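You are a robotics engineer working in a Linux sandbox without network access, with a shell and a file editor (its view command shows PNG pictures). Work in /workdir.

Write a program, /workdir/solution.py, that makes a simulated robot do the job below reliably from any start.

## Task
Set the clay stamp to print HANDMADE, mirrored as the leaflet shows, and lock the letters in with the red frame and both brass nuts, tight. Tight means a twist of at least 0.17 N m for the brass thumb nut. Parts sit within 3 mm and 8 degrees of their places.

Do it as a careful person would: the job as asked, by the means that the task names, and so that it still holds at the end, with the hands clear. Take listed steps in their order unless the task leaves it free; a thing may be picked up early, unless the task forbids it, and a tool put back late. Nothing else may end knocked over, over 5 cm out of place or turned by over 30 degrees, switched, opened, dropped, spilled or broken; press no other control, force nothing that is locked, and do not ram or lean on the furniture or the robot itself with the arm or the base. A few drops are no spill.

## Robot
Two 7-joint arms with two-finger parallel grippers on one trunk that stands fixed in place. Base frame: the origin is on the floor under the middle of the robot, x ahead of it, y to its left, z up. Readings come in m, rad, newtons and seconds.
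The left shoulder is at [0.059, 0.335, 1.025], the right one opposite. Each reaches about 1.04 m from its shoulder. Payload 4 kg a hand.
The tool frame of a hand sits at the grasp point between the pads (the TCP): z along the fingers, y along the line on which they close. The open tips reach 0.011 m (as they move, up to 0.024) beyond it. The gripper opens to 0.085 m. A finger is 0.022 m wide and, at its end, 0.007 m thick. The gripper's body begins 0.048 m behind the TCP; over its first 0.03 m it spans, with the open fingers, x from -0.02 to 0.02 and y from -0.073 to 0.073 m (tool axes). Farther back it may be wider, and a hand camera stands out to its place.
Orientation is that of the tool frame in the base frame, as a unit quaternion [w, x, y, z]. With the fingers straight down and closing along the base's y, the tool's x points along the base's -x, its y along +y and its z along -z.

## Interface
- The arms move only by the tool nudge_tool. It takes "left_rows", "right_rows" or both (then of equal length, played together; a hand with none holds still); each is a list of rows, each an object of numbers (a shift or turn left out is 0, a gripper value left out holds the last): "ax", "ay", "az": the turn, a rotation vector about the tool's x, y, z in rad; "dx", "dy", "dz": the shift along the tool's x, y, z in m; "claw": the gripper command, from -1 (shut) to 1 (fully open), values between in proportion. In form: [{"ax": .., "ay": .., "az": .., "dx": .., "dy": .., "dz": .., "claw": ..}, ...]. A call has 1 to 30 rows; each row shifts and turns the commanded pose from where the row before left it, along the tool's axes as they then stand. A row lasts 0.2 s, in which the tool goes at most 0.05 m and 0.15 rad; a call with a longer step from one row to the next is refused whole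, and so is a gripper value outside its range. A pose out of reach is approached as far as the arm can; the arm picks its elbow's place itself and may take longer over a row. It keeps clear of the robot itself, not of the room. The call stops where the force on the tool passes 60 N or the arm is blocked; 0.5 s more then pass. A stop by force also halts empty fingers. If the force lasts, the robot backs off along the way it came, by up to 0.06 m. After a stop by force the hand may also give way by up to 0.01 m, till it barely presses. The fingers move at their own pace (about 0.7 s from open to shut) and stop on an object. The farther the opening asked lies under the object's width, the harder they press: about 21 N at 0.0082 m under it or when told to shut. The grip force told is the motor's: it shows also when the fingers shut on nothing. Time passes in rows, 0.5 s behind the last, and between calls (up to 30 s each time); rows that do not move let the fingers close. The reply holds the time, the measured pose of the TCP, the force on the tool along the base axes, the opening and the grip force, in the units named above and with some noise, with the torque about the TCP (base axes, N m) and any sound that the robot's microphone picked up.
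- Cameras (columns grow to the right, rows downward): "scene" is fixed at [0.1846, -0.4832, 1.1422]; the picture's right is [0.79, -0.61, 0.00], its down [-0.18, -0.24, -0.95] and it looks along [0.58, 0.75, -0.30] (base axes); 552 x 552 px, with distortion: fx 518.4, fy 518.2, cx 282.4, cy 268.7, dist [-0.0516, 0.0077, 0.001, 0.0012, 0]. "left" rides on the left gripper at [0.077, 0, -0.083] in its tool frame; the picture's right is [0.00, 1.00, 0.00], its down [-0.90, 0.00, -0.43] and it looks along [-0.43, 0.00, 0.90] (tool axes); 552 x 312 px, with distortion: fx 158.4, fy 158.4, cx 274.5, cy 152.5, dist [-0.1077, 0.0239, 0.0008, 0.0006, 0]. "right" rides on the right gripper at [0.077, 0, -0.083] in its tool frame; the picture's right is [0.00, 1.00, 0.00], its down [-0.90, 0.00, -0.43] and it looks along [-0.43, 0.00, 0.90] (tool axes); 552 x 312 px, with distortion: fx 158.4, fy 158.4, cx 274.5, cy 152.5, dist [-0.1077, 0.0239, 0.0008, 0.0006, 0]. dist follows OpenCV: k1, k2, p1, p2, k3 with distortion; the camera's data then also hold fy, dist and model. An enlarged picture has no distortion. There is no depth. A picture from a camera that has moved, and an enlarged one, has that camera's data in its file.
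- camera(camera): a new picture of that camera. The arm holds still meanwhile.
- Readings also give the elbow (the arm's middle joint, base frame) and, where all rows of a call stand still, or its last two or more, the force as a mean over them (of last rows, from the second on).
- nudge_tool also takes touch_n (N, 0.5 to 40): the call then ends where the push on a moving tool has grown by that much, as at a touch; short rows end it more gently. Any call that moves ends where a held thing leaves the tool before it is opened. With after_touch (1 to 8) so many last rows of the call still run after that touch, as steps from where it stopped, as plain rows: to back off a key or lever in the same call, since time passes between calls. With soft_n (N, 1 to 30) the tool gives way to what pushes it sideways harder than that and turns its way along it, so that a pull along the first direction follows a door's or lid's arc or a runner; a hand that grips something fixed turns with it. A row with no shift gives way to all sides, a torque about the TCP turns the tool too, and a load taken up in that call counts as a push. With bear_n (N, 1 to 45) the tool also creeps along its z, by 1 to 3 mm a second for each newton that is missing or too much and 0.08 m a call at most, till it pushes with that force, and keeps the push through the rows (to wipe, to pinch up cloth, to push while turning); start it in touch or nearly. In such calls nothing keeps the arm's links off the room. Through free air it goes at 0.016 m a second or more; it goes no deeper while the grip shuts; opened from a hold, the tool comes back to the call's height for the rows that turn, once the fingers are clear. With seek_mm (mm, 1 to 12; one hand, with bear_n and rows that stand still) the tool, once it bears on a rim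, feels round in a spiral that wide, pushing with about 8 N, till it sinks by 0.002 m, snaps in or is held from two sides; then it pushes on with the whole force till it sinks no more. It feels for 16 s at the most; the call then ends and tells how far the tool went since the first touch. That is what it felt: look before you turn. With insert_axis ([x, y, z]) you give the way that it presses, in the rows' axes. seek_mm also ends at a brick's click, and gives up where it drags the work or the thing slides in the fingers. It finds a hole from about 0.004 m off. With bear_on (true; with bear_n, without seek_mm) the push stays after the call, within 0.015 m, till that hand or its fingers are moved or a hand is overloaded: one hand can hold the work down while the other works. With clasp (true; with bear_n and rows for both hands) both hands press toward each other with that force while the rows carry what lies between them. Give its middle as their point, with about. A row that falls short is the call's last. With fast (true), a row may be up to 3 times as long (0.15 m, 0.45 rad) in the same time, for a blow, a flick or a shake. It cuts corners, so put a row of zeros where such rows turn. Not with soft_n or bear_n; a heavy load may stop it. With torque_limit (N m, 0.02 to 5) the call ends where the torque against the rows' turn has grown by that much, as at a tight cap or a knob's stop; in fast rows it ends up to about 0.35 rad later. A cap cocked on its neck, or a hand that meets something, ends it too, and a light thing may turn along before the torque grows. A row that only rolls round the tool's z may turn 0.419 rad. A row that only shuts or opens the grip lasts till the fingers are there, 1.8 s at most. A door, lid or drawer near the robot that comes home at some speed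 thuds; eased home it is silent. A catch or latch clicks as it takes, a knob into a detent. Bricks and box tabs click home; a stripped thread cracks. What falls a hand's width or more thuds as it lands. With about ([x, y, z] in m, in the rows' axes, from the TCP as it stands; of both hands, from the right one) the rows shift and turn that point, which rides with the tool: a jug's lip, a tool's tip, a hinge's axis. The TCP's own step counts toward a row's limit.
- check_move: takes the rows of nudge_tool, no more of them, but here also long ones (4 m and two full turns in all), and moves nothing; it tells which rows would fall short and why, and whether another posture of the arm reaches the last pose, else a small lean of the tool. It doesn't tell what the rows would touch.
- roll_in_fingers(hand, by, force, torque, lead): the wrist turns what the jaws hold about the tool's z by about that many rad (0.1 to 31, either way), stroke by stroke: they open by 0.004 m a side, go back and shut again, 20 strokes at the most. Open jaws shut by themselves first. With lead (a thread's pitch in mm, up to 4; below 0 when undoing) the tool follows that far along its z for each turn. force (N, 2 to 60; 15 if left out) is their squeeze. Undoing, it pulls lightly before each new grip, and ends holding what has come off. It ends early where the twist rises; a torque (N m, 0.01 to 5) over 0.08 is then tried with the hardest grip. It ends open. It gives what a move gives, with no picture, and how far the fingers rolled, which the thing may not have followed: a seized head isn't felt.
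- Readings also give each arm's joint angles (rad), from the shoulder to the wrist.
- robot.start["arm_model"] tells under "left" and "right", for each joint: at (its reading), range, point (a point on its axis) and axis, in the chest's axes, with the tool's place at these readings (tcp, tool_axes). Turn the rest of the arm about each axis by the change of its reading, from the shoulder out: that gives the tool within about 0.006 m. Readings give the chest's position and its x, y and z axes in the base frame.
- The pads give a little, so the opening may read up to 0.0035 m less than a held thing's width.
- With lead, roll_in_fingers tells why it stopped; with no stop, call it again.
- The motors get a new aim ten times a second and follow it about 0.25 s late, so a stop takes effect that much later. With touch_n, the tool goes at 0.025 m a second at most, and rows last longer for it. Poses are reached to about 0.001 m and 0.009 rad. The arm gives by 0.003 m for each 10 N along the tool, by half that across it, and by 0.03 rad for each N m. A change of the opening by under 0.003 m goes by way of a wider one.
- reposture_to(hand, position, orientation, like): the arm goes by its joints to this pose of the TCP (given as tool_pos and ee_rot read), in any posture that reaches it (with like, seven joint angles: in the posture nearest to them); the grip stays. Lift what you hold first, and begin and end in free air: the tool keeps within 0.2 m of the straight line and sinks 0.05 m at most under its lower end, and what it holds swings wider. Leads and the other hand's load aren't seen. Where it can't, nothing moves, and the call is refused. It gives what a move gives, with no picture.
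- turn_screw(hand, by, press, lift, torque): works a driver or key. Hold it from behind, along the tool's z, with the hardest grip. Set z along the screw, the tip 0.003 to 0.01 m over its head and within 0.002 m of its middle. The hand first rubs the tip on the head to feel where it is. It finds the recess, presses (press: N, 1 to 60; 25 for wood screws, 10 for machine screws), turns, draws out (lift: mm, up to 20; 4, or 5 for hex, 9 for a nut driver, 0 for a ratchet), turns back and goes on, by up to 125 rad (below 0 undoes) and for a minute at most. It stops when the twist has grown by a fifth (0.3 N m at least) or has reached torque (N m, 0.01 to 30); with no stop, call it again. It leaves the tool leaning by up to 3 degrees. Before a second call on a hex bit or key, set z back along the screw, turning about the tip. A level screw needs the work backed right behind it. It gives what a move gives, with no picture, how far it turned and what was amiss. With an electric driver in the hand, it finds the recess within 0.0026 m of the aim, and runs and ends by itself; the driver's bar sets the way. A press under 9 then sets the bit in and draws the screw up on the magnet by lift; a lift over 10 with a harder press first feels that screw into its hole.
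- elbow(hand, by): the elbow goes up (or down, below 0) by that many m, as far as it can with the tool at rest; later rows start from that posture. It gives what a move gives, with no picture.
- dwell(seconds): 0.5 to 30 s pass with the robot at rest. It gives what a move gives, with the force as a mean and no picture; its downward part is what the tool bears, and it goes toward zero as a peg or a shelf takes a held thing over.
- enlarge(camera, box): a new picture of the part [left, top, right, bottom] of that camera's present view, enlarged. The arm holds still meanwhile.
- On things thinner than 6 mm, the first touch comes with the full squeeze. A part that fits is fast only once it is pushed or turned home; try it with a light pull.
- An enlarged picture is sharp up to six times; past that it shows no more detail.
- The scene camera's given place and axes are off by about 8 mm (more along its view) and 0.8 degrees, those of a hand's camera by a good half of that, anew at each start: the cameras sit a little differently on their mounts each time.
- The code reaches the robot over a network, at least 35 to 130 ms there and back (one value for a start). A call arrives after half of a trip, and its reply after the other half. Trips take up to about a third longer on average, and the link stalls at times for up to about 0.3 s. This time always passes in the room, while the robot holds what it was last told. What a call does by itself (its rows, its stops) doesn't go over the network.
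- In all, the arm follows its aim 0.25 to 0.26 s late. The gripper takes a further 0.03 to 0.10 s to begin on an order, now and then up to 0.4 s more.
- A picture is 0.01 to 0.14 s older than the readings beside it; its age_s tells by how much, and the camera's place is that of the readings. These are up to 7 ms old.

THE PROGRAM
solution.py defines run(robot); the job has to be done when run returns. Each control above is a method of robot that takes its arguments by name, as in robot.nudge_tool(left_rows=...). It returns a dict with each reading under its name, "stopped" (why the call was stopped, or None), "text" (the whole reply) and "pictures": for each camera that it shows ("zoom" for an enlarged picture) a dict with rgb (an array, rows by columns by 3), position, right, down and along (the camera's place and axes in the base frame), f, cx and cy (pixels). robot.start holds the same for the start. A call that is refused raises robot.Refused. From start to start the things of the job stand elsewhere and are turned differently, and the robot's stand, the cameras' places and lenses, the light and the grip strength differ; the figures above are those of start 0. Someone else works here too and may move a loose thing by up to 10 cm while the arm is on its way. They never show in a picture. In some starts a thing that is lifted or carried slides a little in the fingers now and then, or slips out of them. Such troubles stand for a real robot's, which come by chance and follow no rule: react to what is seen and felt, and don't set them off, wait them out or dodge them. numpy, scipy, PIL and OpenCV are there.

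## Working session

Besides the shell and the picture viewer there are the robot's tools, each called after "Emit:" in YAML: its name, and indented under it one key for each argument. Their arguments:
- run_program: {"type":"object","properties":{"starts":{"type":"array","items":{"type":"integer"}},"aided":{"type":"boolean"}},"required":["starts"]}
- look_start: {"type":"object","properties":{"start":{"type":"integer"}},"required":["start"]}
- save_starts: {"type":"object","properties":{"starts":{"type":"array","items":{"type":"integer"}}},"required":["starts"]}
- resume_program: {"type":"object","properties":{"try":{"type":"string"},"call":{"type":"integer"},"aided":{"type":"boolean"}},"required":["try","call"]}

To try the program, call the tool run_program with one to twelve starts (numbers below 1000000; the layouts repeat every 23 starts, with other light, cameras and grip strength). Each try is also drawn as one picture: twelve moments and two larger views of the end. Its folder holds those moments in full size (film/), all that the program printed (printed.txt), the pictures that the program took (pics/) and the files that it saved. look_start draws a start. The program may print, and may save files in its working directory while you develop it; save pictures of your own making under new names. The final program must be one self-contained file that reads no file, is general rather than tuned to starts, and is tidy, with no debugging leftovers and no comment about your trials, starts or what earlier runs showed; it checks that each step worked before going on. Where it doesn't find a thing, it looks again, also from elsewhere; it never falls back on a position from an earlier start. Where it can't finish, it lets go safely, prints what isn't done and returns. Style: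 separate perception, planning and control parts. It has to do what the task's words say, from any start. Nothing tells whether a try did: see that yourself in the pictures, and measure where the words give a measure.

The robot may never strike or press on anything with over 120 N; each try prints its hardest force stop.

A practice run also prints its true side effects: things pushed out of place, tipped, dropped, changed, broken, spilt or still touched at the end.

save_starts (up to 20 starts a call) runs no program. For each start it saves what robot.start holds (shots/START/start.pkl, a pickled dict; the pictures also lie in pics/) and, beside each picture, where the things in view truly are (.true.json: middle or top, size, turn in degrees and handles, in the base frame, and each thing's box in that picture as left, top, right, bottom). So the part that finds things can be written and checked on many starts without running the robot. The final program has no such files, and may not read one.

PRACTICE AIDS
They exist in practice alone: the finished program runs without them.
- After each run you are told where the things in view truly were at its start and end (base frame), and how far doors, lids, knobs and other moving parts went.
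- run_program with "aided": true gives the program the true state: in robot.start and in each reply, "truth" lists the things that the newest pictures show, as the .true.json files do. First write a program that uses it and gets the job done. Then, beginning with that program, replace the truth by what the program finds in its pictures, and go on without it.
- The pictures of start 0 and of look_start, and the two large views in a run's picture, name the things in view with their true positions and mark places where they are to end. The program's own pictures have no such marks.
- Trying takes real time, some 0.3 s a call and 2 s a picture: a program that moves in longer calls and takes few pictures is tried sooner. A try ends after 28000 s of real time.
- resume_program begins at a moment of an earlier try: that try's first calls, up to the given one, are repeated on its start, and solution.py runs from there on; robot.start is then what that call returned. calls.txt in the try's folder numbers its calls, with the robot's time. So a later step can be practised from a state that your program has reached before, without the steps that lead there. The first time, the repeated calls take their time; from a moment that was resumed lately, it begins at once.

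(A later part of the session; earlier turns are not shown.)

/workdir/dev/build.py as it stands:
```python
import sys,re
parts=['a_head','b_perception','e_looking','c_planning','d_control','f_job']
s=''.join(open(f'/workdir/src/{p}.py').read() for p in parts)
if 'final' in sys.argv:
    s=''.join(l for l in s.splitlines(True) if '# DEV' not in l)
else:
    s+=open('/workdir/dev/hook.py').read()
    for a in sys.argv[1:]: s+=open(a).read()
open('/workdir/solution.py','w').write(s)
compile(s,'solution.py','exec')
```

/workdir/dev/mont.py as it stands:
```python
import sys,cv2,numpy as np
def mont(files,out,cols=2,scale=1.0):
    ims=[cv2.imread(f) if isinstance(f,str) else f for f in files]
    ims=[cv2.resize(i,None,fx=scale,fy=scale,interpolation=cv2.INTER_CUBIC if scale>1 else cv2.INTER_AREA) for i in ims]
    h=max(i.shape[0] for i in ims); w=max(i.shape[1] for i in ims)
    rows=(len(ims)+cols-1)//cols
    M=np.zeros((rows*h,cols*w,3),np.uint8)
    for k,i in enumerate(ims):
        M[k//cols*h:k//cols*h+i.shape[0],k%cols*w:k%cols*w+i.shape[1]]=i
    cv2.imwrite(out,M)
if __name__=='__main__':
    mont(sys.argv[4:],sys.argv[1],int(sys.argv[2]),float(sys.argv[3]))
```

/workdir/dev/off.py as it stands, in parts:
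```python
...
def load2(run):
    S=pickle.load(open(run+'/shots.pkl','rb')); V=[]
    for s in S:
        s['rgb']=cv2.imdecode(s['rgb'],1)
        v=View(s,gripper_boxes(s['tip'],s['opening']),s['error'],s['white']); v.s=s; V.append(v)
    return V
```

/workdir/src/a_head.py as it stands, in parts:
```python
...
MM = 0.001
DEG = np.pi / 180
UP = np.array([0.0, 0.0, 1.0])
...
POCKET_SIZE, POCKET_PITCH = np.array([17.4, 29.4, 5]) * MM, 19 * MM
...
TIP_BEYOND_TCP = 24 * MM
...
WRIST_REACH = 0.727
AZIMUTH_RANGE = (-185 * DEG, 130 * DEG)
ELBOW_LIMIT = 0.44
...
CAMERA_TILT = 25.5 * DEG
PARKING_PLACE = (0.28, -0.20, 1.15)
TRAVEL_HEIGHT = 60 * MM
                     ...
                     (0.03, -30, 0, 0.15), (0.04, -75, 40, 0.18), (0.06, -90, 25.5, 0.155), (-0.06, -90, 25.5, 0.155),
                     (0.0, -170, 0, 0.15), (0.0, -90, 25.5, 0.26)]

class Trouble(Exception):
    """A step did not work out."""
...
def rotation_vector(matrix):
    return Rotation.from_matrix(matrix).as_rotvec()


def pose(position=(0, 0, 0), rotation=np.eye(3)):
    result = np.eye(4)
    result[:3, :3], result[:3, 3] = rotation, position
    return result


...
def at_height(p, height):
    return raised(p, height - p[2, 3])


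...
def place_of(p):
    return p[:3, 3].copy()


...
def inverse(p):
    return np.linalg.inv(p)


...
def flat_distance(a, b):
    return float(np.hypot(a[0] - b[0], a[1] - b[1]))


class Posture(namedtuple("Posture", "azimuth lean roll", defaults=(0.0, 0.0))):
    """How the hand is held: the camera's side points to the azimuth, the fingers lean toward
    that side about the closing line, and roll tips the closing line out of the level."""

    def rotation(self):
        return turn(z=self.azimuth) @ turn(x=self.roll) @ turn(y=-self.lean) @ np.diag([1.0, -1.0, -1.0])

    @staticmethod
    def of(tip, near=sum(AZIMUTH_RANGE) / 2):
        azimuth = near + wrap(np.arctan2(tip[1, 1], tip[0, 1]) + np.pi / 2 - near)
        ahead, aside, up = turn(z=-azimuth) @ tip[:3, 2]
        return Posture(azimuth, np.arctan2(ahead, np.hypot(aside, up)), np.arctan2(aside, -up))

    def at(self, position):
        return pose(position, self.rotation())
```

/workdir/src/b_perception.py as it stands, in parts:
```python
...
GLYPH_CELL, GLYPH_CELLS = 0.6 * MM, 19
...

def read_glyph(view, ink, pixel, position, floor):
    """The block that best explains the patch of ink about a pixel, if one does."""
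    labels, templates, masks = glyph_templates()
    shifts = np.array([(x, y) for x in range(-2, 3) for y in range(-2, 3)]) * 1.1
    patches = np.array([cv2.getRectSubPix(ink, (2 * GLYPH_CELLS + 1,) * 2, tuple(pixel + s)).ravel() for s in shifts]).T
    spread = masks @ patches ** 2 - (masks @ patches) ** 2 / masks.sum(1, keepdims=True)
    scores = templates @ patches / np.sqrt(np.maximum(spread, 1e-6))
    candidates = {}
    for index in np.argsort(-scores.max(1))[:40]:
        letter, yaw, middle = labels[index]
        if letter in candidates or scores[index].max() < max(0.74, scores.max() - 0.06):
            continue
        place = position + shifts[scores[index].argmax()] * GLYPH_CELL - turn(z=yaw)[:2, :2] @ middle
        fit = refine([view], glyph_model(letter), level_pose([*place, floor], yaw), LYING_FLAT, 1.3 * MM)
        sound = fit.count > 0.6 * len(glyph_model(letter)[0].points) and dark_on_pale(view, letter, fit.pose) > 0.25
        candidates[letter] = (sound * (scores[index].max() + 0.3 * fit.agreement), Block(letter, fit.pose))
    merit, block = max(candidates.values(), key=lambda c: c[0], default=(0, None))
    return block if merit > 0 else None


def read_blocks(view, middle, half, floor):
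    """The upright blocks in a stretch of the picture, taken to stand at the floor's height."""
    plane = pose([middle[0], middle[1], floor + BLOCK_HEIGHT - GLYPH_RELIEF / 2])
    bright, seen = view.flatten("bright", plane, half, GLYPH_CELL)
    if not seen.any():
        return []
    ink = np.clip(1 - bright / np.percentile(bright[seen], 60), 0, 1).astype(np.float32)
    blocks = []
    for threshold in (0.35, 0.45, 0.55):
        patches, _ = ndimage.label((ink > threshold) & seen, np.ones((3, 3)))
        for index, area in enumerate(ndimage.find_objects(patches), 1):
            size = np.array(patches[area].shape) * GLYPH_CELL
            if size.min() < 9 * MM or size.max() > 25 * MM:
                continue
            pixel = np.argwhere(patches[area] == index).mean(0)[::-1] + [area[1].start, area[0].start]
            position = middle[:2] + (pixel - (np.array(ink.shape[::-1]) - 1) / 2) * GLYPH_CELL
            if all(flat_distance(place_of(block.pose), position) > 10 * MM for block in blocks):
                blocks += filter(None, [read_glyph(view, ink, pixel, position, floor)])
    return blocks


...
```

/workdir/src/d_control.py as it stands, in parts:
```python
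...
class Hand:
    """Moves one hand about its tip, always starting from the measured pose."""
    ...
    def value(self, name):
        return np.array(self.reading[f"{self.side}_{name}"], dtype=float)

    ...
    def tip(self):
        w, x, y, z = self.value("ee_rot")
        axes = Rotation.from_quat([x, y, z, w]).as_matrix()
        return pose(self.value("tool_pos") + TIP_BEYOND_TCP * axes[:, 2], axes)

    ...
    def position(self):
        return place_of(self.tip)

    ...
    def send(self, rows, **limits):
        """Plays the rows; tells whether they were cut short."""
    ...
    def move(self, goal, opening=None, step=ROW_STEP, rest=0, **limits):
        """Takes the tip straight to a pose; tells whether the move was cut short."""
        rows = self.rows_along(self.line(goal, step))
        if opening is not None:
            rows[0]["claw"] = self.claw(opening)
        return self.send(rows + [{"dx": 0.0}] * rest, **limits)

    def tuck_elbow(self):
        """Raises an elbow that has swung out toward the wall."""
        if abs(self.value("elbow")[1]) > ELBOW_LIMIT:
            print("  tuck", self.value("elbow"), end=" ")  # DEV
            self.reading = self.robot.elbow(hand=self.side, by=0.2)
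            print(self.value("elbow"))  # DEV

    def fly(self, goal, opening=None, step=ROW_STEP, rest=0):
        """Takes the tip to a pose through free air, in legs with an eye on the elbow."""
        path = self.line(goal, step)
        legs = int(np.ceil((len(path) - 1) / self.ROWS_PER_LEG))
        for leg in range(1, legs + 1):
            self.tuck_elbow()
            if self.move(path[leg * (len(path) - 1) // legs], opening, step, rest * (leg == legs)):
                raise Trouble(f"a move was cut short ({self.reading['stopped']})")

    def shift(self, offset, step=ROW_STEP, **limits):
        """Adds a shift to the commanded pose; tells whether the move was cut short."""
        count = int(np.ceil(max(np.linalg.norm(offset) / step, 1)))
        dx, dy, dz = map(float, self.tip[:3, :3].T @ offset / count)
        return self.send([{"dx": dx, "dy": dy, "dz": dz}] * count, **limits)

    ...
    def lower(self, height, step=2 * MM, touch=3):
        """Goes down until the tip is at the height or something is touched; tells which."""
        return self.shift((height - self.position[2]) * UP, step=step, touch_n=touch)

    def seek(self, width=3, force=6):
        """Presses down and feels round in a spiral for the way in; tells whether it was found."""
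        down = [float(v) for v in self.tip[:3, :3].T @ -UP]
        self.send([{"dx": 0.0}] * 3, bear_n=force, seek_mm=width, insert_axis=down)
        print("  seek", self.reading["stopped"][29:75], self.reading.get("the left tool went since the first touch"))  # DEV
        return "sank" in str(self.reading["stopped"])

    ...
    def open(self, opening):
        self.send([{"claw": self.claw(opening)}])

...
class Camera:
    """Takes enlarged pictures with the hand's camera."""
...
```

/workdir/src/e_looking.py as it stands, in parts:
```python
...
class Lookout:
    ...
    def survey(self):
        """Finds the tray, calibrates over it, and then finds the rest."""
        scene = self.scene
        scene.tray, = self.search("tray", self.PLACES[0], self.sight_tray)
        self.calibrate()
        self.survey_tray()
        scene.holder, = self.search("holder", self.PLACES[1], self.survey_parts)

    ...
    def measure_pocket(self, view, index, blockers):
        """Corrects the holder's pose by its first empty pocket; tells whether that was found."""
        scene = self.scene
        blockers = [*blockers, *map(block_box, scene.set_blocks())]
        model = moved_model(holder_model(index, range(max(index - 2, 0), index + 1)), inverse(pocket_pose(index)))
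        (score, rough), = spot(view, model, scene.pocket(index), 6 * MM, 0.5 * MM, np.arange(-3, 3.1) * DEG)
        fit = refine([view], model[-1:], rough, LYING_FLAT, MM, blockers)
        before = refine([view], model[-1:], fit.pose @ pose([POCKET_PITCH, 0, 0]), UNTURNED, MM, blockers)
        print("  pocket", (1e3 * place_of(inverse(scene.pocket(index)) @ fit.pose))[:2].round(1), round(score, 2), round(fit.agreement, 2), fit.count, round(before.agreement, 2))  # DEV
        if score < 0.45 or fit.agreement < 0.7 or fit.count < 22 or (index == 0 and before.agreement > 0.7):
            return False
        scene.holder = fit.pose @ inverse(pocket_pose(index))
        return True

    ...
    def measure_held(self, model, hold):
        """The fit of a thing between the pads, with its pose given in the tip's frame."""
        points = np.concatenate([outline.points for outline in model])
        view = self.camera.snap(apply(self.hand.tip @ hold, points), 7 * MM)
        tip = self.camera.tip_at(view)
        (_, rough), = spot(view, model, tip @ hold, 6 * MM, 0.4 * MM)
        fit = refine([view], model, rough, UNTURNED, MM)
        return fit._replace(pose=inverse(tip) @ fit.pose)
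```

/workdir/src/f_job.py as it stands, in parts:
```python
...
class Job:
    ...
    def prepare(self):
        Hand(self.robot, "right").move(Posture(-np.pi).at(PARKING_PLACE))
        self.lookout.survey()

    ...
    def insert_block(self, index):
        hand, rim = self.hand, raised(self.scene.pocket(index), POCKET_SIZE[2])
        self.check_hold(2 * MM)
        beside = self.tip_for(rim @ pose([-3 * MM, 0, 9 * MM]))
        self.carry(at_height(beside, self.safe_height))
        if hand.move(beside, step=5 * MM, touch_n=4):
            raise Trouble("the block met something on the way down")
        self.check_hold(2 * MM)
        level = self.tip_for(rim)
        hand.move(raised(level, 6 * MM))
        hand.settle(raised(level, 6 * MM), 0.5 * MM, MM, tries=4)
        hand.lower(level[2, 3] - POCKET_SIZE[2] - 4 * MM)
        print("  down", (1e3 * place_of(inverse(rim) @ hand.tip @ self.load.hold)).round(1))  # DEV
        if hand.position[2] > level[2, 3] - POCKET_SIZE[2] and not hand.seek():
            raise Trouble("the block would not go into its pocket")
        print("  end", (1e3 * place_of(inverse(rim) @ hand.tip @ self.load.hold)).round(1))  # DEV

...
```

```bash
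cd /workdir; cat > dev/ed.py <<'E'
def sub(p,a,b,c=None):
    s=open(p).read()
    if c is None:
        assert s.count(a)==1,(p,a,s.count(a)); s=s.replace(a,b)
    else:
        i=s.index(a); j=s.index(b,i) if b else len(s); s=s[:i]+c+s[j:]
    open(p,'w').write(s)
H,P,C,D,L,J=[f'/workdir/src/{n}.py' for n in 'a_head b_perception c_planning d_control e_looking f_job'.split()]
E
python3 - <<'E'
import sys; sys.path.insert(0,'dev')
from ed import *
sub(H,"AZIMUTH_RANGE = (-185 * DEG, 130 * DEG)","AZIMUTH_RANGE = (-172 * DEG, 135 * DEG)")
sub(H,"PARKING_PLACE =","HOME_PLACE, HOME_JOINTS = (0.40, 0.28, 1.05), (0.14, 0.08, 0.0, 1.68, 0.0, 1.38, 1.43)\nPARKING_PLACE =")
sub(H,"(0.0, -170, 0, 0.15)","(0.0, -165, 0, 0.15)")
sub(D,'''    def tuck_elbow''','''    def go_home(self):
        """Brings the arm into a posture from which every joint has room to turn either way."""
        self.move(at_height(self.tip, max(self.position[2], HOME_PLACE[2] - 0.1)))
        self.move(pose(HOME_PLACE, self.tip[:3, :3]))
        tcp = Posture(-np.pi / 2).at(HOME_PLACE) @ pose([0, 0, -TIP_BEYOND_TCP])
        x, y, z, w = map(float, Rotation.from_matrix(tcp[:3, :3]).as_quat())
        self.reading = self.robot.reposture_to(hand=self.side, position=place_of(tcp).tolist(),
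                                               orientation=[w, x, y, z], like=list(HOME_JOINTS))
        print("home", self.value("joint angles"), self.reading["time_s"], self.reading["stopped"])  # DEV

    def tuck_elbow''')
sub(D,'''            if self.move(path[leg''','\n    def shift','''            aim = path[leg * (len(path) - 1) // legs]
            if self.move(aim, opening, step, rest * (leg == legs)):
                raise Trouble(f"a move was cut short ({self.reading['stopped']})")
            miss = inverse(aim) @ self.tip
            if np.linalg.norm(place_of(miss)) > 0.02 or np.linalg.norm(rotation_vector(miss[:3, :3])) > 0.1:
                raise Trouble("the arm fell short of a pose")
''')
sub(D,'''    def seek(''','\n    @staticmethod\n    def claw','''    def press(self, force, **options):
        """Presses straight down; with seek_mm it feels round in a spiral for a way in."""
        down = [float(v) for v in self.tip[:3, :3].T @ -UP]
        self.send([{"dx": 0.0}] * 3, bear_n=force, insert_axis=down, **options)
        print("  press", options, str(self.reading["stopped"])[29:75], self.reading.get("the left tool went since the first touch"), self.position[2].round(4), self.value("ft_force"))  # DEV

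    def feel_in(self, height):
        """Works the load down into its seat, where the tip is at the height; tells whether it got there."""
        self.lower(height - 3 * MM)
        if self.position[2] > height + 2 * MM:
            self.press(5)
        if self.position[2] > height + 2 * MM:
            self.press(6, seek_mm=3)
        return self.position[2] < height + 2 * MM
''')
sub(J,'''        hand.lower(level[2, 3] - POCKET_SIZE[2] - 4 * MM)''','''            raise Trouble("the block would not''','''        if not hand.feel_in(level[2, 3] - POCKET_SIZE[2] - MM):
''')
sub(J,"        self.lookout.survey()","        self.hand.go_home()\n        self.lookout.survey()")
sub(L,"range(max(index - 2, 0), index + 1)","range(max(index - 1, 0), index + 1)")
sub(L,"        return fit._replace(pose=inverse(tip) @ fit.pose)","""        held = inverse(tip) @ fit.pose
        held[1, 3] = hold[1, 3]
        return fit._replace(pose=held)""")
E
cat > dev/hook.py <<'E'

import pickle as _pk, traceback as _tb, builtins as _bi, inspect as _ins
_LOG=open('log.txt','w'); _NOTE=[]
def print(*a,**k):
    _bi.print(*a,**k,file=_LOG); _LOG.flush()
    t=' '.join(map(str,a))
    if not t.startswith((' ','home','mount')) and 'done at' not in t: _NOTE.append(t[:150])
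_SHOTS=[]; _snap=Camera.snap; _run=run; _JOB=[]; _ji=Job.__init__
def _snap2(self,*a,**k):
    rob=self.robot
    class W:
        def enlarge(s,**kw):
            r=rob.enlarge(**kw); s.r=r; return r
    self.robot=w=W()
    try: v=_snap(self,*a,**k)
    finally: self.robot=rob
    z=dict(w.r['pictures']['zoom']); z['rgb']=cv2.imencode('.png',z['rgb'])[1]
    tag=_ins.currentframe().f_back.f_code.co_name
    _bi.print(f"   [{len(_SHOTS)} {tag} {self.hand.reading['time_s']}]",file=_LOG)
    _SHOTS.append(dict(z,tag=tag,tip=self.hand.tip,opening=self.hand.opening,t=self.hand.reading['time_s'],error=self.mount_error,white=self.white,truth=w.r.get('truth')))
    return v
Camera.snap=_snap2
def _ji2(self,robot): _ji(self,robot); _JOB.append(self)
Job.__init__=_ji2
_STATES=[]; _att=Job.attempt
def _state(self,name):
    _STATES.append((name,self.hand.reading['time_s'],_pk.dumps((self.scene.__dict__|{'blocks':[tuple(b) for b in self.scene.blocks]},self.camera.mounts,self.camera.mount_error,self.camera.white))))
def _att2(self,name,*a):
    _state(self,name); return _att(self,name,*a)
Job.attempt=_att2
_send=Hand.send; _EL=[0,0]
def _send2(self,rows,**k):
    r=_send(self,rows,**k)
    if self.side=='left': _EL.append(self.value('elbow')[1])
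    return r
Hand.send=_send2
def _main(robot): _run(robot)
def run(robot):
    np.set_printoptions(suppress=True,linewidth=200)
    try: _main(robot)
    except Exception: print(_tb.format_exc()); _NOTE.append(_tb.format_exc()[-200:])
    if _JOB: _state(_JOB[0],'end')
    _pk.dump(_SHOTS,open('shots.pkl','wb')); _pk.dump(_STATES,open('states.pkl','wb'))
    _bi.print(' | '.join(_NOTE[-6:]),'elbow',max(_EL[5:]+[0]))
E
python3 dev/build.py
```

```text
(no output)
```

Emit:
run_program:
  starts: [5,8,9,13,16,20]

```text
start 5: the program ran to its end; ended at 397 s after 336 calls; force stops 0; side effects: none; picture: runs/019_start5/film.png
truly, at the start (base frame, m): type holder middle [0.749, 0.138, 0.755], turned -94.0 degrees; letter h block middle [0.563, 0.089, 0.76], turned -85.0 degrees; letter a block middle [0.561, 0.139, 0.76], turned -92.0 degrees; letter n block middle [0.619, 0.191, 0.76], turned -86.0 degrees; letter d block middle [0.567, -0.011, 0.76], turned 96.0 degrees; letter m block middle [0.625, 0.041, 0.76], turned -90.0 degrees; letter a block middle [0.627, -0.009, 0.76], turned -83.0 degrees; letter d block middle [0.621, 0.141, 0.76], turned 89.0 degrees; letter e block middle [0.565, 0.039, 0.76], turned -91.0 degrees; clamp frame middle [0.832, 0.082, 0.756], turned -89.0 degrees; brass thumb nut middle [0.636, 0.288, 0.746], turned -82.0 degrees; brass thumb nut middle [0.736, -0.078, 0.746], turned -109.0 degrees; brush carton middle [0.64, -0.218, 0.749], turned -2.0 degrees; letter t block middle [0.559, 0.188, 0.76], turned -93.0 degrees; brown mailer left inner wall middle [0.647, -0.314, 0.741], turned to 0.0 degrees (shut 90.0, open 0.0); brown mailer left front ear middle [0.566, -0.377, 0.741], turned to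 -0.0 degrees (shut 90.0, open 0.0)
truly, at the end (base frame, m): type holder middle [0.749, 0.138, 0.755], turned -94.0 degrees; letter h block middle [0.744, 0.072, 0.763], turned -94.0 degrees; letter a block middle [0.751, 0.166, 0.763], turned -94.0 degrees; letter n block middle [0.747, 0.11, 0.763], turned -94.0 degrees; letter d block middle [0.748, 0.129, 0.763], turned -94.0 degrees; letter m block middle [0.75, 0.147, 0.763], turned -94.0 degrees; letter a block middle [0.746, 0.091, 0.763], turned -94.0 degrees; letter d block middle [0.621, 0.141, 0.76], turned 89.0 degrees; letter e block middle [0.565, 0.039, 0.76], turned -91.0 degrees; clamp frame middle [0.832, 0.082, 0.756], turned -89.0 degrees; brass thumb nut middle [0.636, 0.288, 0.746], turned -82.0 degrees; brass thumb nut middle [0.736, -0.078, 0.746], turned -109.0 degrees; letter k block middle [0.623, 0.091, 0.76], turned -84.0 degrees; type tray middle [0.593, 0.09, 0.745], turned -88.0 degrees; letter t block middle [0.559, 0.188, 0.76], turned -93.0 degrees; frame rest middle [0.832, 0.082, 0.747], turned -89.0 degrees
truly, parts that move: brown mailer left inner wall turns from 90 (shut) to 0 (open) degrees: 0 at the start, 0 to 0 on the way, 0 at the end; brown mailer left front ear turns from 90 (shut) to 0 (open) degrees: -0 at the start, -0 to -0 on the way, -0 at the end
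[0.3541 0.3453 1.3295] | letter 7 (D): the letter D could not be made out | letter 7 (D): the letter D could not be made out | letter 7 (D): the letter D could not be made out | letter 7 (D): the letter D could not be made out | Not done: letter 7 (D) failed elbow 0.507

start 8: the program ran to its end; ended at 360 s after 300 calls; force stops 0; side effects: none; picture: runs/019_start8/film.png
truly, at the start (base frame, m): type holder middle [0.753, 0.129, 0.755], turned -84.0 degrees; letter h block middle [0.581, 0.125, 0.76], turned -85.0 degrees; letter a block middle [0.579, 0.175, 0.76], turned -92.0 degrees; letter n block middle [0.638, 0.227, 0.76], turned -86.0 degrees; letter d block middle [0.584, 0.025, 0.76], turned 96.0 degrees; letter m block middle [0.642, 0.077, 0.76], turned -90.0 degrees; letter a block middle [0.644, 0.027, 0.76], turned -83.0 degrees; letter d block middle [0.639, 0.177, 0.76], turned 89.0 degrees; letter e block middle [0.582, 0.075, 0.76], turned -91.0 degrees; clamp frame middle [0.837, 0.201, 0.756], turned -91.0 degrees; brass thumb nut middle [0.673, 0.304, 0.746], turned -99.0 degrees; brass thumb nut middle [0.737, -0.082, 0.746], turned -103.0 degrees; letter t block middle [0.578, 0.225, 0.76], turned -93.0 degrees; letter k block middle [0.641, 0.127, 0.76], turned -84.0 degrees; type tray middle [0.611, 0.126, 0.745], turned -88.0 degrees; brush carton middle [0.64, -0.218, 0.749], turned -2.0 degrees
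truly, at the end (base frame, m): type holder middle [0.753, 0.129, 0.755], turned -84.0 degrees; letter h block middle [0.759, 0.063, 0.763], turned -85.0 degrees; letter a block middle [0.75, 0.158, 0.763], turned -85.0 degrees; letter n block middle [0.756, 0.101, 0.763], turned -84.0 degrees; letter d block middle [0.754, 0.12, 0.763], turned -84.0 degrees; letter m block middle [0.752, 0.139, 0.763], turned -84.0 degrees; letter a block middle [0.758, 0.082, 0.763], turned -85.0 degrees; letter d block middle [0.748, 0.177, 0.763], turned -83.0 degrees; letter e block middle [0.747, 0.195, 0.763], turned -84.0 degrees; clamp frame middle [0.837, 0.201, 0.756], turned -91.0 degrees; brass thumb nut middle [0.673, 0.304, 0.746], turned -99.0 degrees; brass thumb nut middle [0.737, -0.082, 0.746], turned -103.0 degrees; frame rest middle [0.837, 0.201, 0.747], turned -91.0 degrees; letter k block middle [0.641, 0.127, 0.76], turned -84.0 degrees; letter t block middle [0.578, 0.225, 0.76], turned -93.0 degrees; type tray middle [0.611, 0.126, 0.745], turned -88.0 degrees
[0.3524 0.3679 1.3221] | letter 7 (D): the letter D could not be made out elbow 0.5398

start 9: the program ran to its end; ended at 307 s after 254 calls; force stops 0; side effects: none; picture: runs/019_start9/film.png
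truly, at the start (base frame, m): type holder middle [0.751, 0.113, 0.755], turned -82.0 degrees; letter h block middle [0.57, 0.107, 0.76], turned -85.0 degrees; letter a block middle [0.568, 0.157, 0.76], turned -92.0 degrees; letter n block middle [0.626, 0.209, 0.76], turned -86.0 degrees; letter d block middle [0.574, 0.007, 0.76], turned 96.0 degrees; letter m block middle [0.632, 0.059, 0.76], turned -90.0 degrees; letter a block middle [0.634, 0.009, 0.76], turned -83.0 degrees; letter d block middle [0.628, 0.159, 0.76], turned 89.0 degrees; letter e block middle [0.572, 0.057, 0.76], turned -91.0 degrees; clamp frame middle [0.854, 0.105, 0.756], turned -82.0 degrees; brass thumb nut middle [0.65, 0.291, 0.746], turned -103.0 degrees; brass thumb nut middle [0.72, -0.122, 0.746], turned -68.0 degrees; letter t block middle [0.566, 0.207, 0.76], turned -93.0 degrees; letter k block middle [0.63, 0.109, 0.76], turned -84.0 degrees; type tray middle [0.6, 0.108, 0.745], turned -88.0 degrees; brush carton middle [0.64, -0.218, 0.749], turned -2.0 degrees
truly, at the end (base frame, m): type holder middle [0.75, 0.113, 0.755], turned -81.0 degrees; letter h block middle [0.76, 0.047, 0.763], turned -81.0 degrees; letter a block middle [0.745, 0.141, 0.763], turned -81.0 degrees; letter n block middle [0.754, 0.084, 0.763], turned -81.0 degrees; letter d block middle [0.751, 0.103, 0.763], turned -81.0 degrees; letter m block middle [0.748, 0.122, 0.763], turned -80.0 degrees; letter a block middle [0.757, 0.065, 0.763], turned -81.0 degrees; letter d block middle [0.742, 0.16, 0.763], turned -81.0 degrees; letter e block middle [0.739, 0.178, 0.763], turned -82.0 degrees; clamp frame middle [0.854, 0.105, 0.756], turned -82.0 degrees; brass thumb nut middle [0.65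, 0.291, 0.746], turned -103.0 degrees; brass thumb nut middle [0.72, -0.122, 0.746], turned -68.0 degrees; letter k block middle [0.63, 0.109, 0.76], turned -84.0 degrees; letter t block middle [0.566, 0.207, 0.76], turned -93.0 degrees; frame rest middle [0.854, 0.105, 0.747], turned -82.0 degrees; type tray middle [0.6, 0.108, 0.745], turned -88.0 degrees
[0.3495 0.365  1.3276] elbow 0.5232

start 13: the program ran to its end; ended at 291 s after 244 calls; force stops 0; side effects: none; picture: runs/019_start13/film.png
truly, at the start (base frame, m): type holder middle [0.759, 0.132, 0.755], turned -92.0 degrees; letter h block middle [0.571, 0.118, 0.76], turned -94.0 degrees; letter a block middle [0.577, 0.167, 0.76], turned -101.0 degrees; letter n block middle [0.642, 0.21, 0.76], turned -95.0 degrees; letter d block middle [0.559, 0.018, 0.76], turned 87.0 degrees; letter m block middle [0.625, 0.061, 0.76], turned -99.0 degrees; letter a block middle [0.619, 0.011, 0.76], turned -92.0 degrees; letter d block middle [0.636, 0.16, 0.76], turned 80.0 degrees; letter e block middle [0.565, 0.068, 0.76], turned -100.0 degrees; clamp frame middle [0.837, 0.053, 0.756], turned -91.0 degrees; brass thumb nut middle [0.635, 0.3, 0.746], turned -121.0 degrees; brass thumb nut middle [0.724, -0.048, 0.746], turned -96.0 degrees; letter t block middle [0.582, 0.217, 0.76], turned -102.0 degrees; letter k block middle [0.63, 0.111, 0.76], turned -93.0 degrees; type tray middle [0.601, 0.114, 0.745], turned -97.0 degrees; brush carton middle [0.64, -0.218, 0.749], turned -2.0 degrees
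truly, at the end (base frame, m): type holder middle [0.759, 0.132, 0.755], turned -92.0 degrees; letter h block middle [0.756, 0.066, 0.763], turned -92.0 degrees; letter a block middle [0.577, 0.167, 0.76], turned -101.0 degrees; letter n block middle [0.757, 0.104, 0.763], turned -93.0 degrees; letter d block middle [0.559, 0.018, 0.76], turned 87.0 degrees; letter m block middle [0.625, 0.061, 0.76], turned -99.0 degrees; letter a block middle [0.757, 0.085, 0.763], turned -93.0 degrees; letter d block middle [0.636, 0.16, 0.76], turned 80.0 degrees; letter e block middle [0.565, 0.068, 0.76], turned -100.0 degrees; clamp frame middle [0.837, 0.053, 0.756], turned -91.0 degrees; brass thumb nut middle [0.635, 0.3, 0.746], turned -121.0 degrees; brass thumb nut middle [0.724, -0.048, 0.746], turned -96.0 degrees; letter k block middle [0.63, 0.111, 0.76], turned -93.0 degrees; type tray middle [0.601, 0.114, 0.745], turned -97.0 degrees; letter t block middle [0.582, 0.217, 0.76], turned -102.0 degrees; frame rest middle [0.837, 0.053, 0.747], turned -91.0 degrees
[0.3539 0.3739 1.322 ] | letter 4 (D): the letter D could not be made out | letter 4 (D): the letter D could not be made out | letter 4 (D): the letter D could not be made out | letter 4 (D): the letter D could not be made out | Not done: letter 4 (D) failed elbow 0.5219

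start 16: the program ran to its end; ended at 424 s after 360 calls; force stops 0; side effects: none; picture: runs/019_start16/film.png
truly, at the start (base frame, m): type holder middle [0.742, 0.125, 0.755], turned -92.0 degrees; letter h block middle [0.582, 0.081, 0.76], turned -93.0 degrees; letter a block middle [0.587, 0.131, 0.76], turned -100.0 degrees; letter n block middle [0.651, 0.174, 0.76], turned -94.0 degrees; letter d block middle [0.571, -0.019, 0.76], turned 88.0 degrees; letter m block middle [0.636, 0.025, 0.76], turned -98.0 degrees; letter a block middle [0.631, -0.025, 0.76], turned -91.0 degrees; letter d block middle [0.646, 0.125, 0.76], turned 81.0 degrees; letter e block middle [0.577, 0.031, 0.76], turned -99.0 degrees; clamp frame middle [0.832, 0.191, 0.756], turned -96.0 degrees; brass thumb nut middle [0.757, 0.304, 0.746], turned -97.0 degrees; brass thumb nut middle [0.694, -0.121, 0.746], turned -104.0 degrees; letter t block middle [0.592, 0.18, 0.76], turned -101.0 degrees; letter k block middle [0.641, 0.075, 0.76], turned -92.0 degrees; type tray middle [0.611, 0.078, 0.745], turned -96.0 degrees; brush carton middle [0.64, -0.218, 0.749], turned -2.0 degrees
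truly, at the end (base frame, m): type holder middle [0.742, 0.125, 0.755], turned -92.0 degrees; letter h block middle [0.74, 0.059, 0.763], turned -92.0 degrees; letter a block middle [0.743, 0.154, 0.763], turned -92.0 degrees; letter n block middle [0.741, 0.097, 0.763], turned -92.0 degrees; letter d block middle [0.742, 0.116, 0.763], turned -91.0 degrees; letter m block middle [0.742, 0.135, 0.763], turned -92.0 degrees; letter a block middle [0.741, 0.077, 0.763], turned -92.0 degrees; letter d block middle [0.646, 0.125, 0.76], turned 81.0 degrees; letter e block middle [0.577, 0.031, 0.76], turned -99.0 degrees; clamp frame middle [0.832, 0.191, 0.756], turned -96.0 degrees; brass thumb nut middle [0.757, 0.304, 0.746], turned -97.0 degrees; brass thumb nut middle [0.694, -0.121, 0.746], turned -104.0 degrees; letter k block middle [0.641, 0.075, 0.76], turned -92.0 degrees; type tray middle [0.611, 0.078, 0.745], turned -96.0 degrees; letter t block middle [0.592, 0.18, 0.76], turned -101.0 degrees; frame rest middle [0.832, 0.191, 0.747], turned -96.0 degrees
[0.3588 0.3527 1.3157] | letter 7 (D): the letter D could not be made out | letter 7 (D): the letter D could not be made out | letter 7 (D): the letter D could not be made out | letter 7 (D): the letter D could not be made out | Not done: letter 7 (D) failed elbow 0.4944

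start 20: the program ran to its end; ended at 324 s after 274 calls; force stops 0; side effects: none; picture: runs/019_start20/film.png
truly, at the start (base frame, m): type holder middle [0.726, 0.082, 0.755], turned -91.0 degrees; letter h block middle [0.562, 0.096, 0.76], turned -86.0 degrees; letter a block middle [0.561, 0.146, 0.76], turned -93.0 degrees; letter n block middle [0.62, 0.197, 0.76], turned -87.0 degrees; letter d block middle [0.564, -0.004, 0.76], turned 95.0 degrees; letter m block middle [0.623, 0.047, 0.76], turned -91.0 degrees; letter a block middle [0.624, -0.003, 0.76], turned -84.0 degrees; letter d block middle [0.621, 0.147, 0.76], turned 88.0 degrees; letter e block middle [0.563, 0.046, 0.76], turned -92.0 degrees; clamp frame middle [0.852, 0.08, 0.756], turned -82.0 degrees; brass thumb nut middle [0.68, 0.286, 0.746], turned -66.0 degrees; brass thumb nut middle [0.701, -0.095, 0.746], turned -58.0 degrees; brush carton middle [0.64, -0.218, 0.749], turned -2.0 degrees; letter t block middle [0.56, 0.196, 0.76], turned -94.0 degrees; letter k block middle [0.622, 0.097, 0.76], turned -85.0 degrees; type tray middle [0.592, 0.097, 0.745], turned -89.0 degrees
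truly, at the end (base frame, m): type holder middle [0.722, 0.082, 0.755], turned -90.0 degrees; letter h block middle [0.722, 0.015, 0.763], turned -90.0 degrees; letter a block middle [0.723, 0.111, 0.763], turned -90.0 degrees; letter n block middle [0.723, 0.054, 0.763], turned -90.0 degrees; letter d block middle [0.722, 0.072, 0.763], turned -90.0 degrees; letter m block middle [0.722, 0.092, 0.763], turned -90.0 degrees; letter a block middle [0.722, 0.034, 0.763], turned -90.0 degrees; letter d block middle [0.722, 0.129, 0.763], turned -90.0 degrees; letter e block middle [0.723, 0.149, 0.763], turned -90.0 degrees; clamp frame middle [0.852, 0.08, 0.756], turned -82.0 degrees; brass thumb nut middle [0.68, 0.286, 0.746], turned -66.0 degrees; brass thumb nut middle [0.701, -0.095, 0.746], turned -58.0 degrees; letter k block middle [0.622, 0.097, 0.76], turned -85.0 degrees; letter t block middle [0.56, 0.196, 0.76], turned -94.0 degrees; type tray middle [0.592, 0.097, 0.745], turned -89.0 degrees; frame rest middle [0.852, 0.08, 0.747], turned -82.0 degrees
[0.3549 0.3627 1.3255] elbow 0.515
```

```bash
cd /workdir; grep -h -E "press|slide" runs/019_*/log.txt | awk '/press/{print} /slide/{n++} END{print n}' | cut -c1-150; grep -h slide runs/019_*/log.txt | sort -t'[' -k2 -g | sed -n '1,3p;$p'; tail -22 runs/019_start13/log.txt; cat > dev/t8.py <<'E'
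from off import *
A=[]
for r in ('019_start13','019_start5','019_start16'):
    V=load2('runs/'+r); I=[i for i,v in enumerate(V) if v.s['tag']=='inspect_block']
    A+=[V[i].s['rgb'][...,::-1] for i in I[-2:]]
    print([b.letter for b in read_blocks(V[I[-1]],V[I[-1]].eye,(.26,.26),.7447)])
mont(A,'pics/m1.png',3,0.9)
E
python3 dev/t8.py
```

```text
  press {}  None 0.7621 [ 2.1 -0.4  1.3]
  press {}  None 0.7603 [ 0.4 -0.2  2.8]
  press {}  None 0.7582 [-1.2  0.6  3. ]
  press {}  None 0.7655 [-2.5  2.2  6.1]
  press {'seek_mm': 3}  it sank and bears again, or is held from two  [-0.0003, -0.0003, -0.0055] 0.76 [ 0.  -0.5  0.9]
  press {}  None 0.7612 [ 0.2 -0.5 -0.5]
  press {}  None 0.765 [1.3 0.  4.3]
  press {'seek_mm': 3}  it sank and bears again, or is held from two  [0.0002, -0.0002, -0.0052] 0.7598 [ 1.3 -0.8  0.8]
  press {}  None 0.7647 [-1.4  1.9  4.5]
  press {'seek_mm': 3}  [-0.005, 0.0021, -0.0004] 0.7594 [ 1.4 -9.5  5.5]
  press {}  None 0.7606 [0.5 0.1 0.3]
  press {}  None 0.7609 [0.9 0.9 0.2]
  press {}  None 0.7588 [-0.7  0.8  1.6]
  press {}  None 0.76 [ 2.1  0.6 -1.2]
  press {}  None 0.7593 [-0.9  0.5  1. ]
  press {}  None 0.7653 [-2.2  1.   5.9]
  press {'seek_mm': 3}  it sank and bears again, or is held from two  [-0.0006, 0.0001, -0.0051] 0.7603 [ 1.4 -0.5  1.7]
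  press {}  None 0.7592 [-0.4  0.5 -0.4]
  press {}  None 0.7594 [-0.1  1.   4.3]
  press {}  None 0.76 [0.2 0.2 1. ]
  press {}  None 0.7622 [-0.9 -0.2  0.1]
  press {'seek_mm': 3}  it sank and bears again, or is held from two  [-0.0027, 0.0004, -0.0001] 0.7598 [ 0.3 -1.3  0.1]
78
  slide [-0.36  0.  ] 0.89 0.0201
  slide [-0.31 -0.  ] 0.95 0.0199
  slide [-0.27  0.  ] 0.76 0.0203
  slide [0.06 0.  ] 0.87 0.02
   [38 wide_view 197.8]
   [39 inspect_block 204.1]
   [40 inspect_block 208.4]
   [41 wide_view 214.0]
   [42 inspect_block 220.3]
   [43 inspect_block 224.6]
letter 4 (D): the letter D could not be made out
   [44 wide_view 230.4]
   [45 inspect_block 236.6]
   [46 inspect_block 240.9]
   [47 wide_view 246.5]
   [48 inspect_block 252.9]
   [49 inspect_block 257.2]
letter 4 (D): the letter D could not be made out
   [50 wide_view 262.9]
   [51 inspect_block 269.2]
   [52 inspect_block 273.5]
   [53 wide_view 278.9]
   [54 inspect_block 285.3]
   [55 inspect_block 289.6]
letter 4 (D): the letter D could not be made out
Not done: letter 4 (D) failed
['A']
[]
[]
```

View /workdir/pics/m1.png

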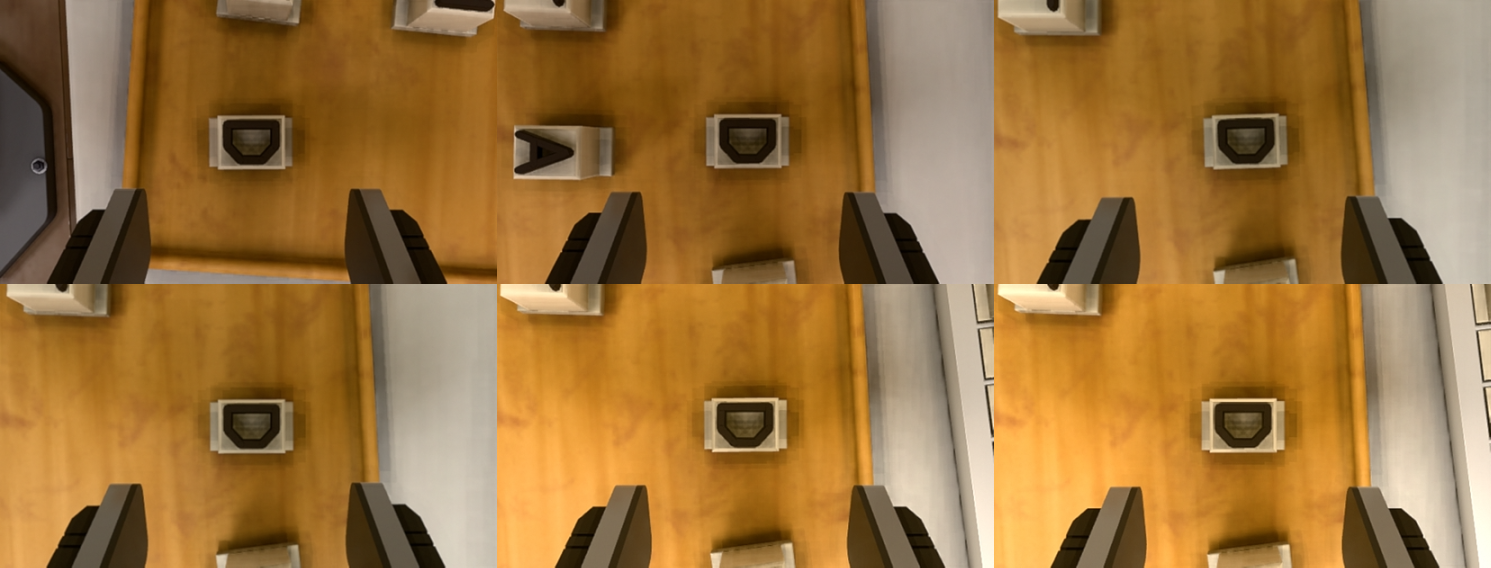

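```bash
cd /workdir; cat > dev/t9.py <<'E'
from off import *
import glob
from multiprocessing import Pool
def job(r):
    V=load2(r); out=[]
    for i,v in enumerate(V):
        if v.s['tag'] in('inspect_block','survey_tray','calibrate','wide_view'):
            B=read_blocks(v,v.eye,(.26,.26),.7447)
            c=[b.letter for b in B if flat_distance(place_of(b.pose),v.eye)<.012]
            out.append((v.s['tag'],len(B),c,''.join(sorted(b.letter for b in B))))
    return r,out
with Pool(6) as p:
    for r,o in p.map(job,sorted(glob.glob('runs/019_*'))):
        print(r,{t:sum(x[1] for x in o if x[0]==t) for t in ('survey_tray','calibrate','wide_view')},''.join((x[2] or ['-'])[0] for x in o if x[0]=='inspect_block'),[x[3] for x in o if x[0]=='wide_view'][:4])
E
nproc; time python3 dev/t9.py
python3 - <<'E'
import sys; sys.path.insert(0,'dev')
from ed import *
sub(P,"""    ink = np.clip(1 - bright / np.percentile(bright[seen], 60), 0, 1).astype(np.float32)
""","""    ink = np.clip(1 - bright / np.percentile(bright[seen], 60), 0, 1).astype(np.float32)
    darkness = -np.log(np.clip(1 - ink, 0.1, 0.6))
""")
sub(P,"for threshold in (0.35, 0.45, 0.55):","for threshold in (0.35, 0.45, 0.55, 0.65):")
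sub(P,"read_glyph(view, ink, pixel, position, floor)])","read_glyph(view, darkness, pixel, position, floor)])")
E
time python3 dev/t9.py
```

```text
2
runs/019_start13 {'survey_tray': 15, 'calibrate': 37, 'wide_view': 87} HAN---------------- ['AADEHKMNT', 'AADEHKMNT', '', 'AADDEHKMNT']
runs/019_start16 {'survey_tray': 15, 'calibrate': 57, 'wide_view': 161} HANDMA---------------- ['AADDEHKMNT', 'AADDEHKMNT', 'N', 'AADDEHKMT']
runs/019_start20 {'survey_tray': 14, 'calibrate': 58, 'wide_view': 20} HANDMADE ['AADDEHKMNT', 'AADDEHKMNT', '']
runs/019_start5 {'survey_tray': 15, 'calibrate': 57, 'wide_view': 115} HANDMA---------------- ['AADDEHKMNT', 'AADDEHKMNT', '', 'AADDEHKT']
runs/019_start8 {'survey_tray': 16, 'calibrate': 56, 'wide_view': 51} HANDMA-------E ['AADDEHKMNT', 'AADDEHKMNT', '', 'DEKT']
runs/019_start9 {'survey_tray': 16, 'calibrate': 51, 'wide_view': 20} HANDMADE ['AADDEHKMNT', 'AADDEHKMNT', '']
runs/019_start13 {'survey_tray': 15, 'calibrate': 33, 'wide_view': 88} HANDDDDDDDDDDDDDDDD ['AADEHKMNT', 'AADEHKMNT', '', 'AADDEHKMNT']
runs/019_start16 {'survey_tray': 15, 'calibrate': 50, 'wide_view': 169} HANDMADDDDDDDDDDDDDDDD ['AADDEHKMNT', 'AADDEHKMNT', 'N', 'AADDEHKMNT']
runs/019_start20 {'survey_tray': 14, 'calibrate': 55, 'wide_view': 20} HANDMADE ['AADDEHKMNT', 'AADDEHKMNT', '']
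runs/019_start5 {'survey_tray': 15, 'calibrate': 55, 'wide_view': 153} HANDMADDDDDDDDDDDDDDDD ['AADDHKMNT', 'AAADDEHKMT', '', 'AADDHKMNT']
runs/019_start8 {'survey_tray': 16, 'calibrate': 55, 'wide_view': 50} HANDMADDDDDDDE ['AADKNT', 'AADDKMNT', '', 'ADKM']
runs/019_start9 {'survey_tray': 16, 'calibrate': 51, 'wide_view': 20} HANDMADE ['AADDEHKMNT', 'AADDEHKMNT', '']
real	0m55.467s
user	1m43.266s
sys	0m5.782s

real	0m59.543s
user	1m52.819s
sys	0m4.067s
```

```bash
cd /workdir; python3 - <<'E'
import sys; sys.path.insert(0,'dev')
from ed import *
sub(P,"""    darkness = -np.log(np.clip(1 - ink, 0.1, 0.6))
""","""    shadings = (ink, -np.log(np.clip(1 - ink, 0.1, 0.6)))
""")
sub(P,"""                blocks += filter(None, [read_glyph(view, darkness, pixel, position, floor)])""","""                blocks += filter(None, [read_glyph(view, shadings, pixel, position, floor)])""")
sub(P,"def read_glyph(view, ink, pixel","def read_glyph(view, shadings, pixel")
sub(P,"""    patches = np.array([cv2.getRectSubPix(ink, (2 * GLYPH_CELLS + 1,) * 2, tuple(pixel + s)).ravel() for s in shifts]).T
""","""    patches = np.array([cv2.getRectSubPix(image, (2 * GLYPH_CELLS + 1,) * 2, tuple(pixel + shift)).ravel()
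                        for image in shadings for shift in shifts]).T
""")
sub(P,"shifts[scores[index].argmax()]","shifts[scores[index].argmax() % len(shifts)]")
E
time python3 dev/t9.py
```

```text
runs/019_start13 {'survey_tray': 15, 'calibrate': 37, 'wide_view': 88} HANDDDDDDDDDDDDDDDD ['AADEHKMNT', 'AADEHKMNT', '', 'AADDEHKMNT']
runs/019_start16 {'survey_tray': 15, 'calibrate': 57, 'wide_view': 170} HANDMADDDDDDDDDDDDDDDD ['AADDEHKMNT', 'AADDEHKMNT', 'N', 'AADDEHKMNT']
runs/019_start20 {'survey_tray': 14, 'calibrate': 58, 'wide_view': 20} HANDMADE ['AADDEHKMNT', 'AADDEHKMNT', '']
runs/019_start5 {'survey_tray': 15, 'calibrate': 58, 'wide_view': 155} HANDMADDDDDDDDDDDDDDDD ['AADDEHKMNT', 'AADDEHKMNT', '', 'AADDEHKMNT']
runs/019_start8 {'survey_tray': 16, 'calibrate': 56, 'wide_view': 72} HANDMADDDDDDDE ['AADDEHKMNT', 'AADDEHKMNT', '', 'ADEKMNT']
runs/019_start9 {'survey_tray': 16, 'calibrate': 51, 'wide_view': 20} HANDMADE ['AADDEHKMNT', 'AADDEHKMNT', '']
real	1m0.045s
user	1m52.709s
sys	0m5.429s
```

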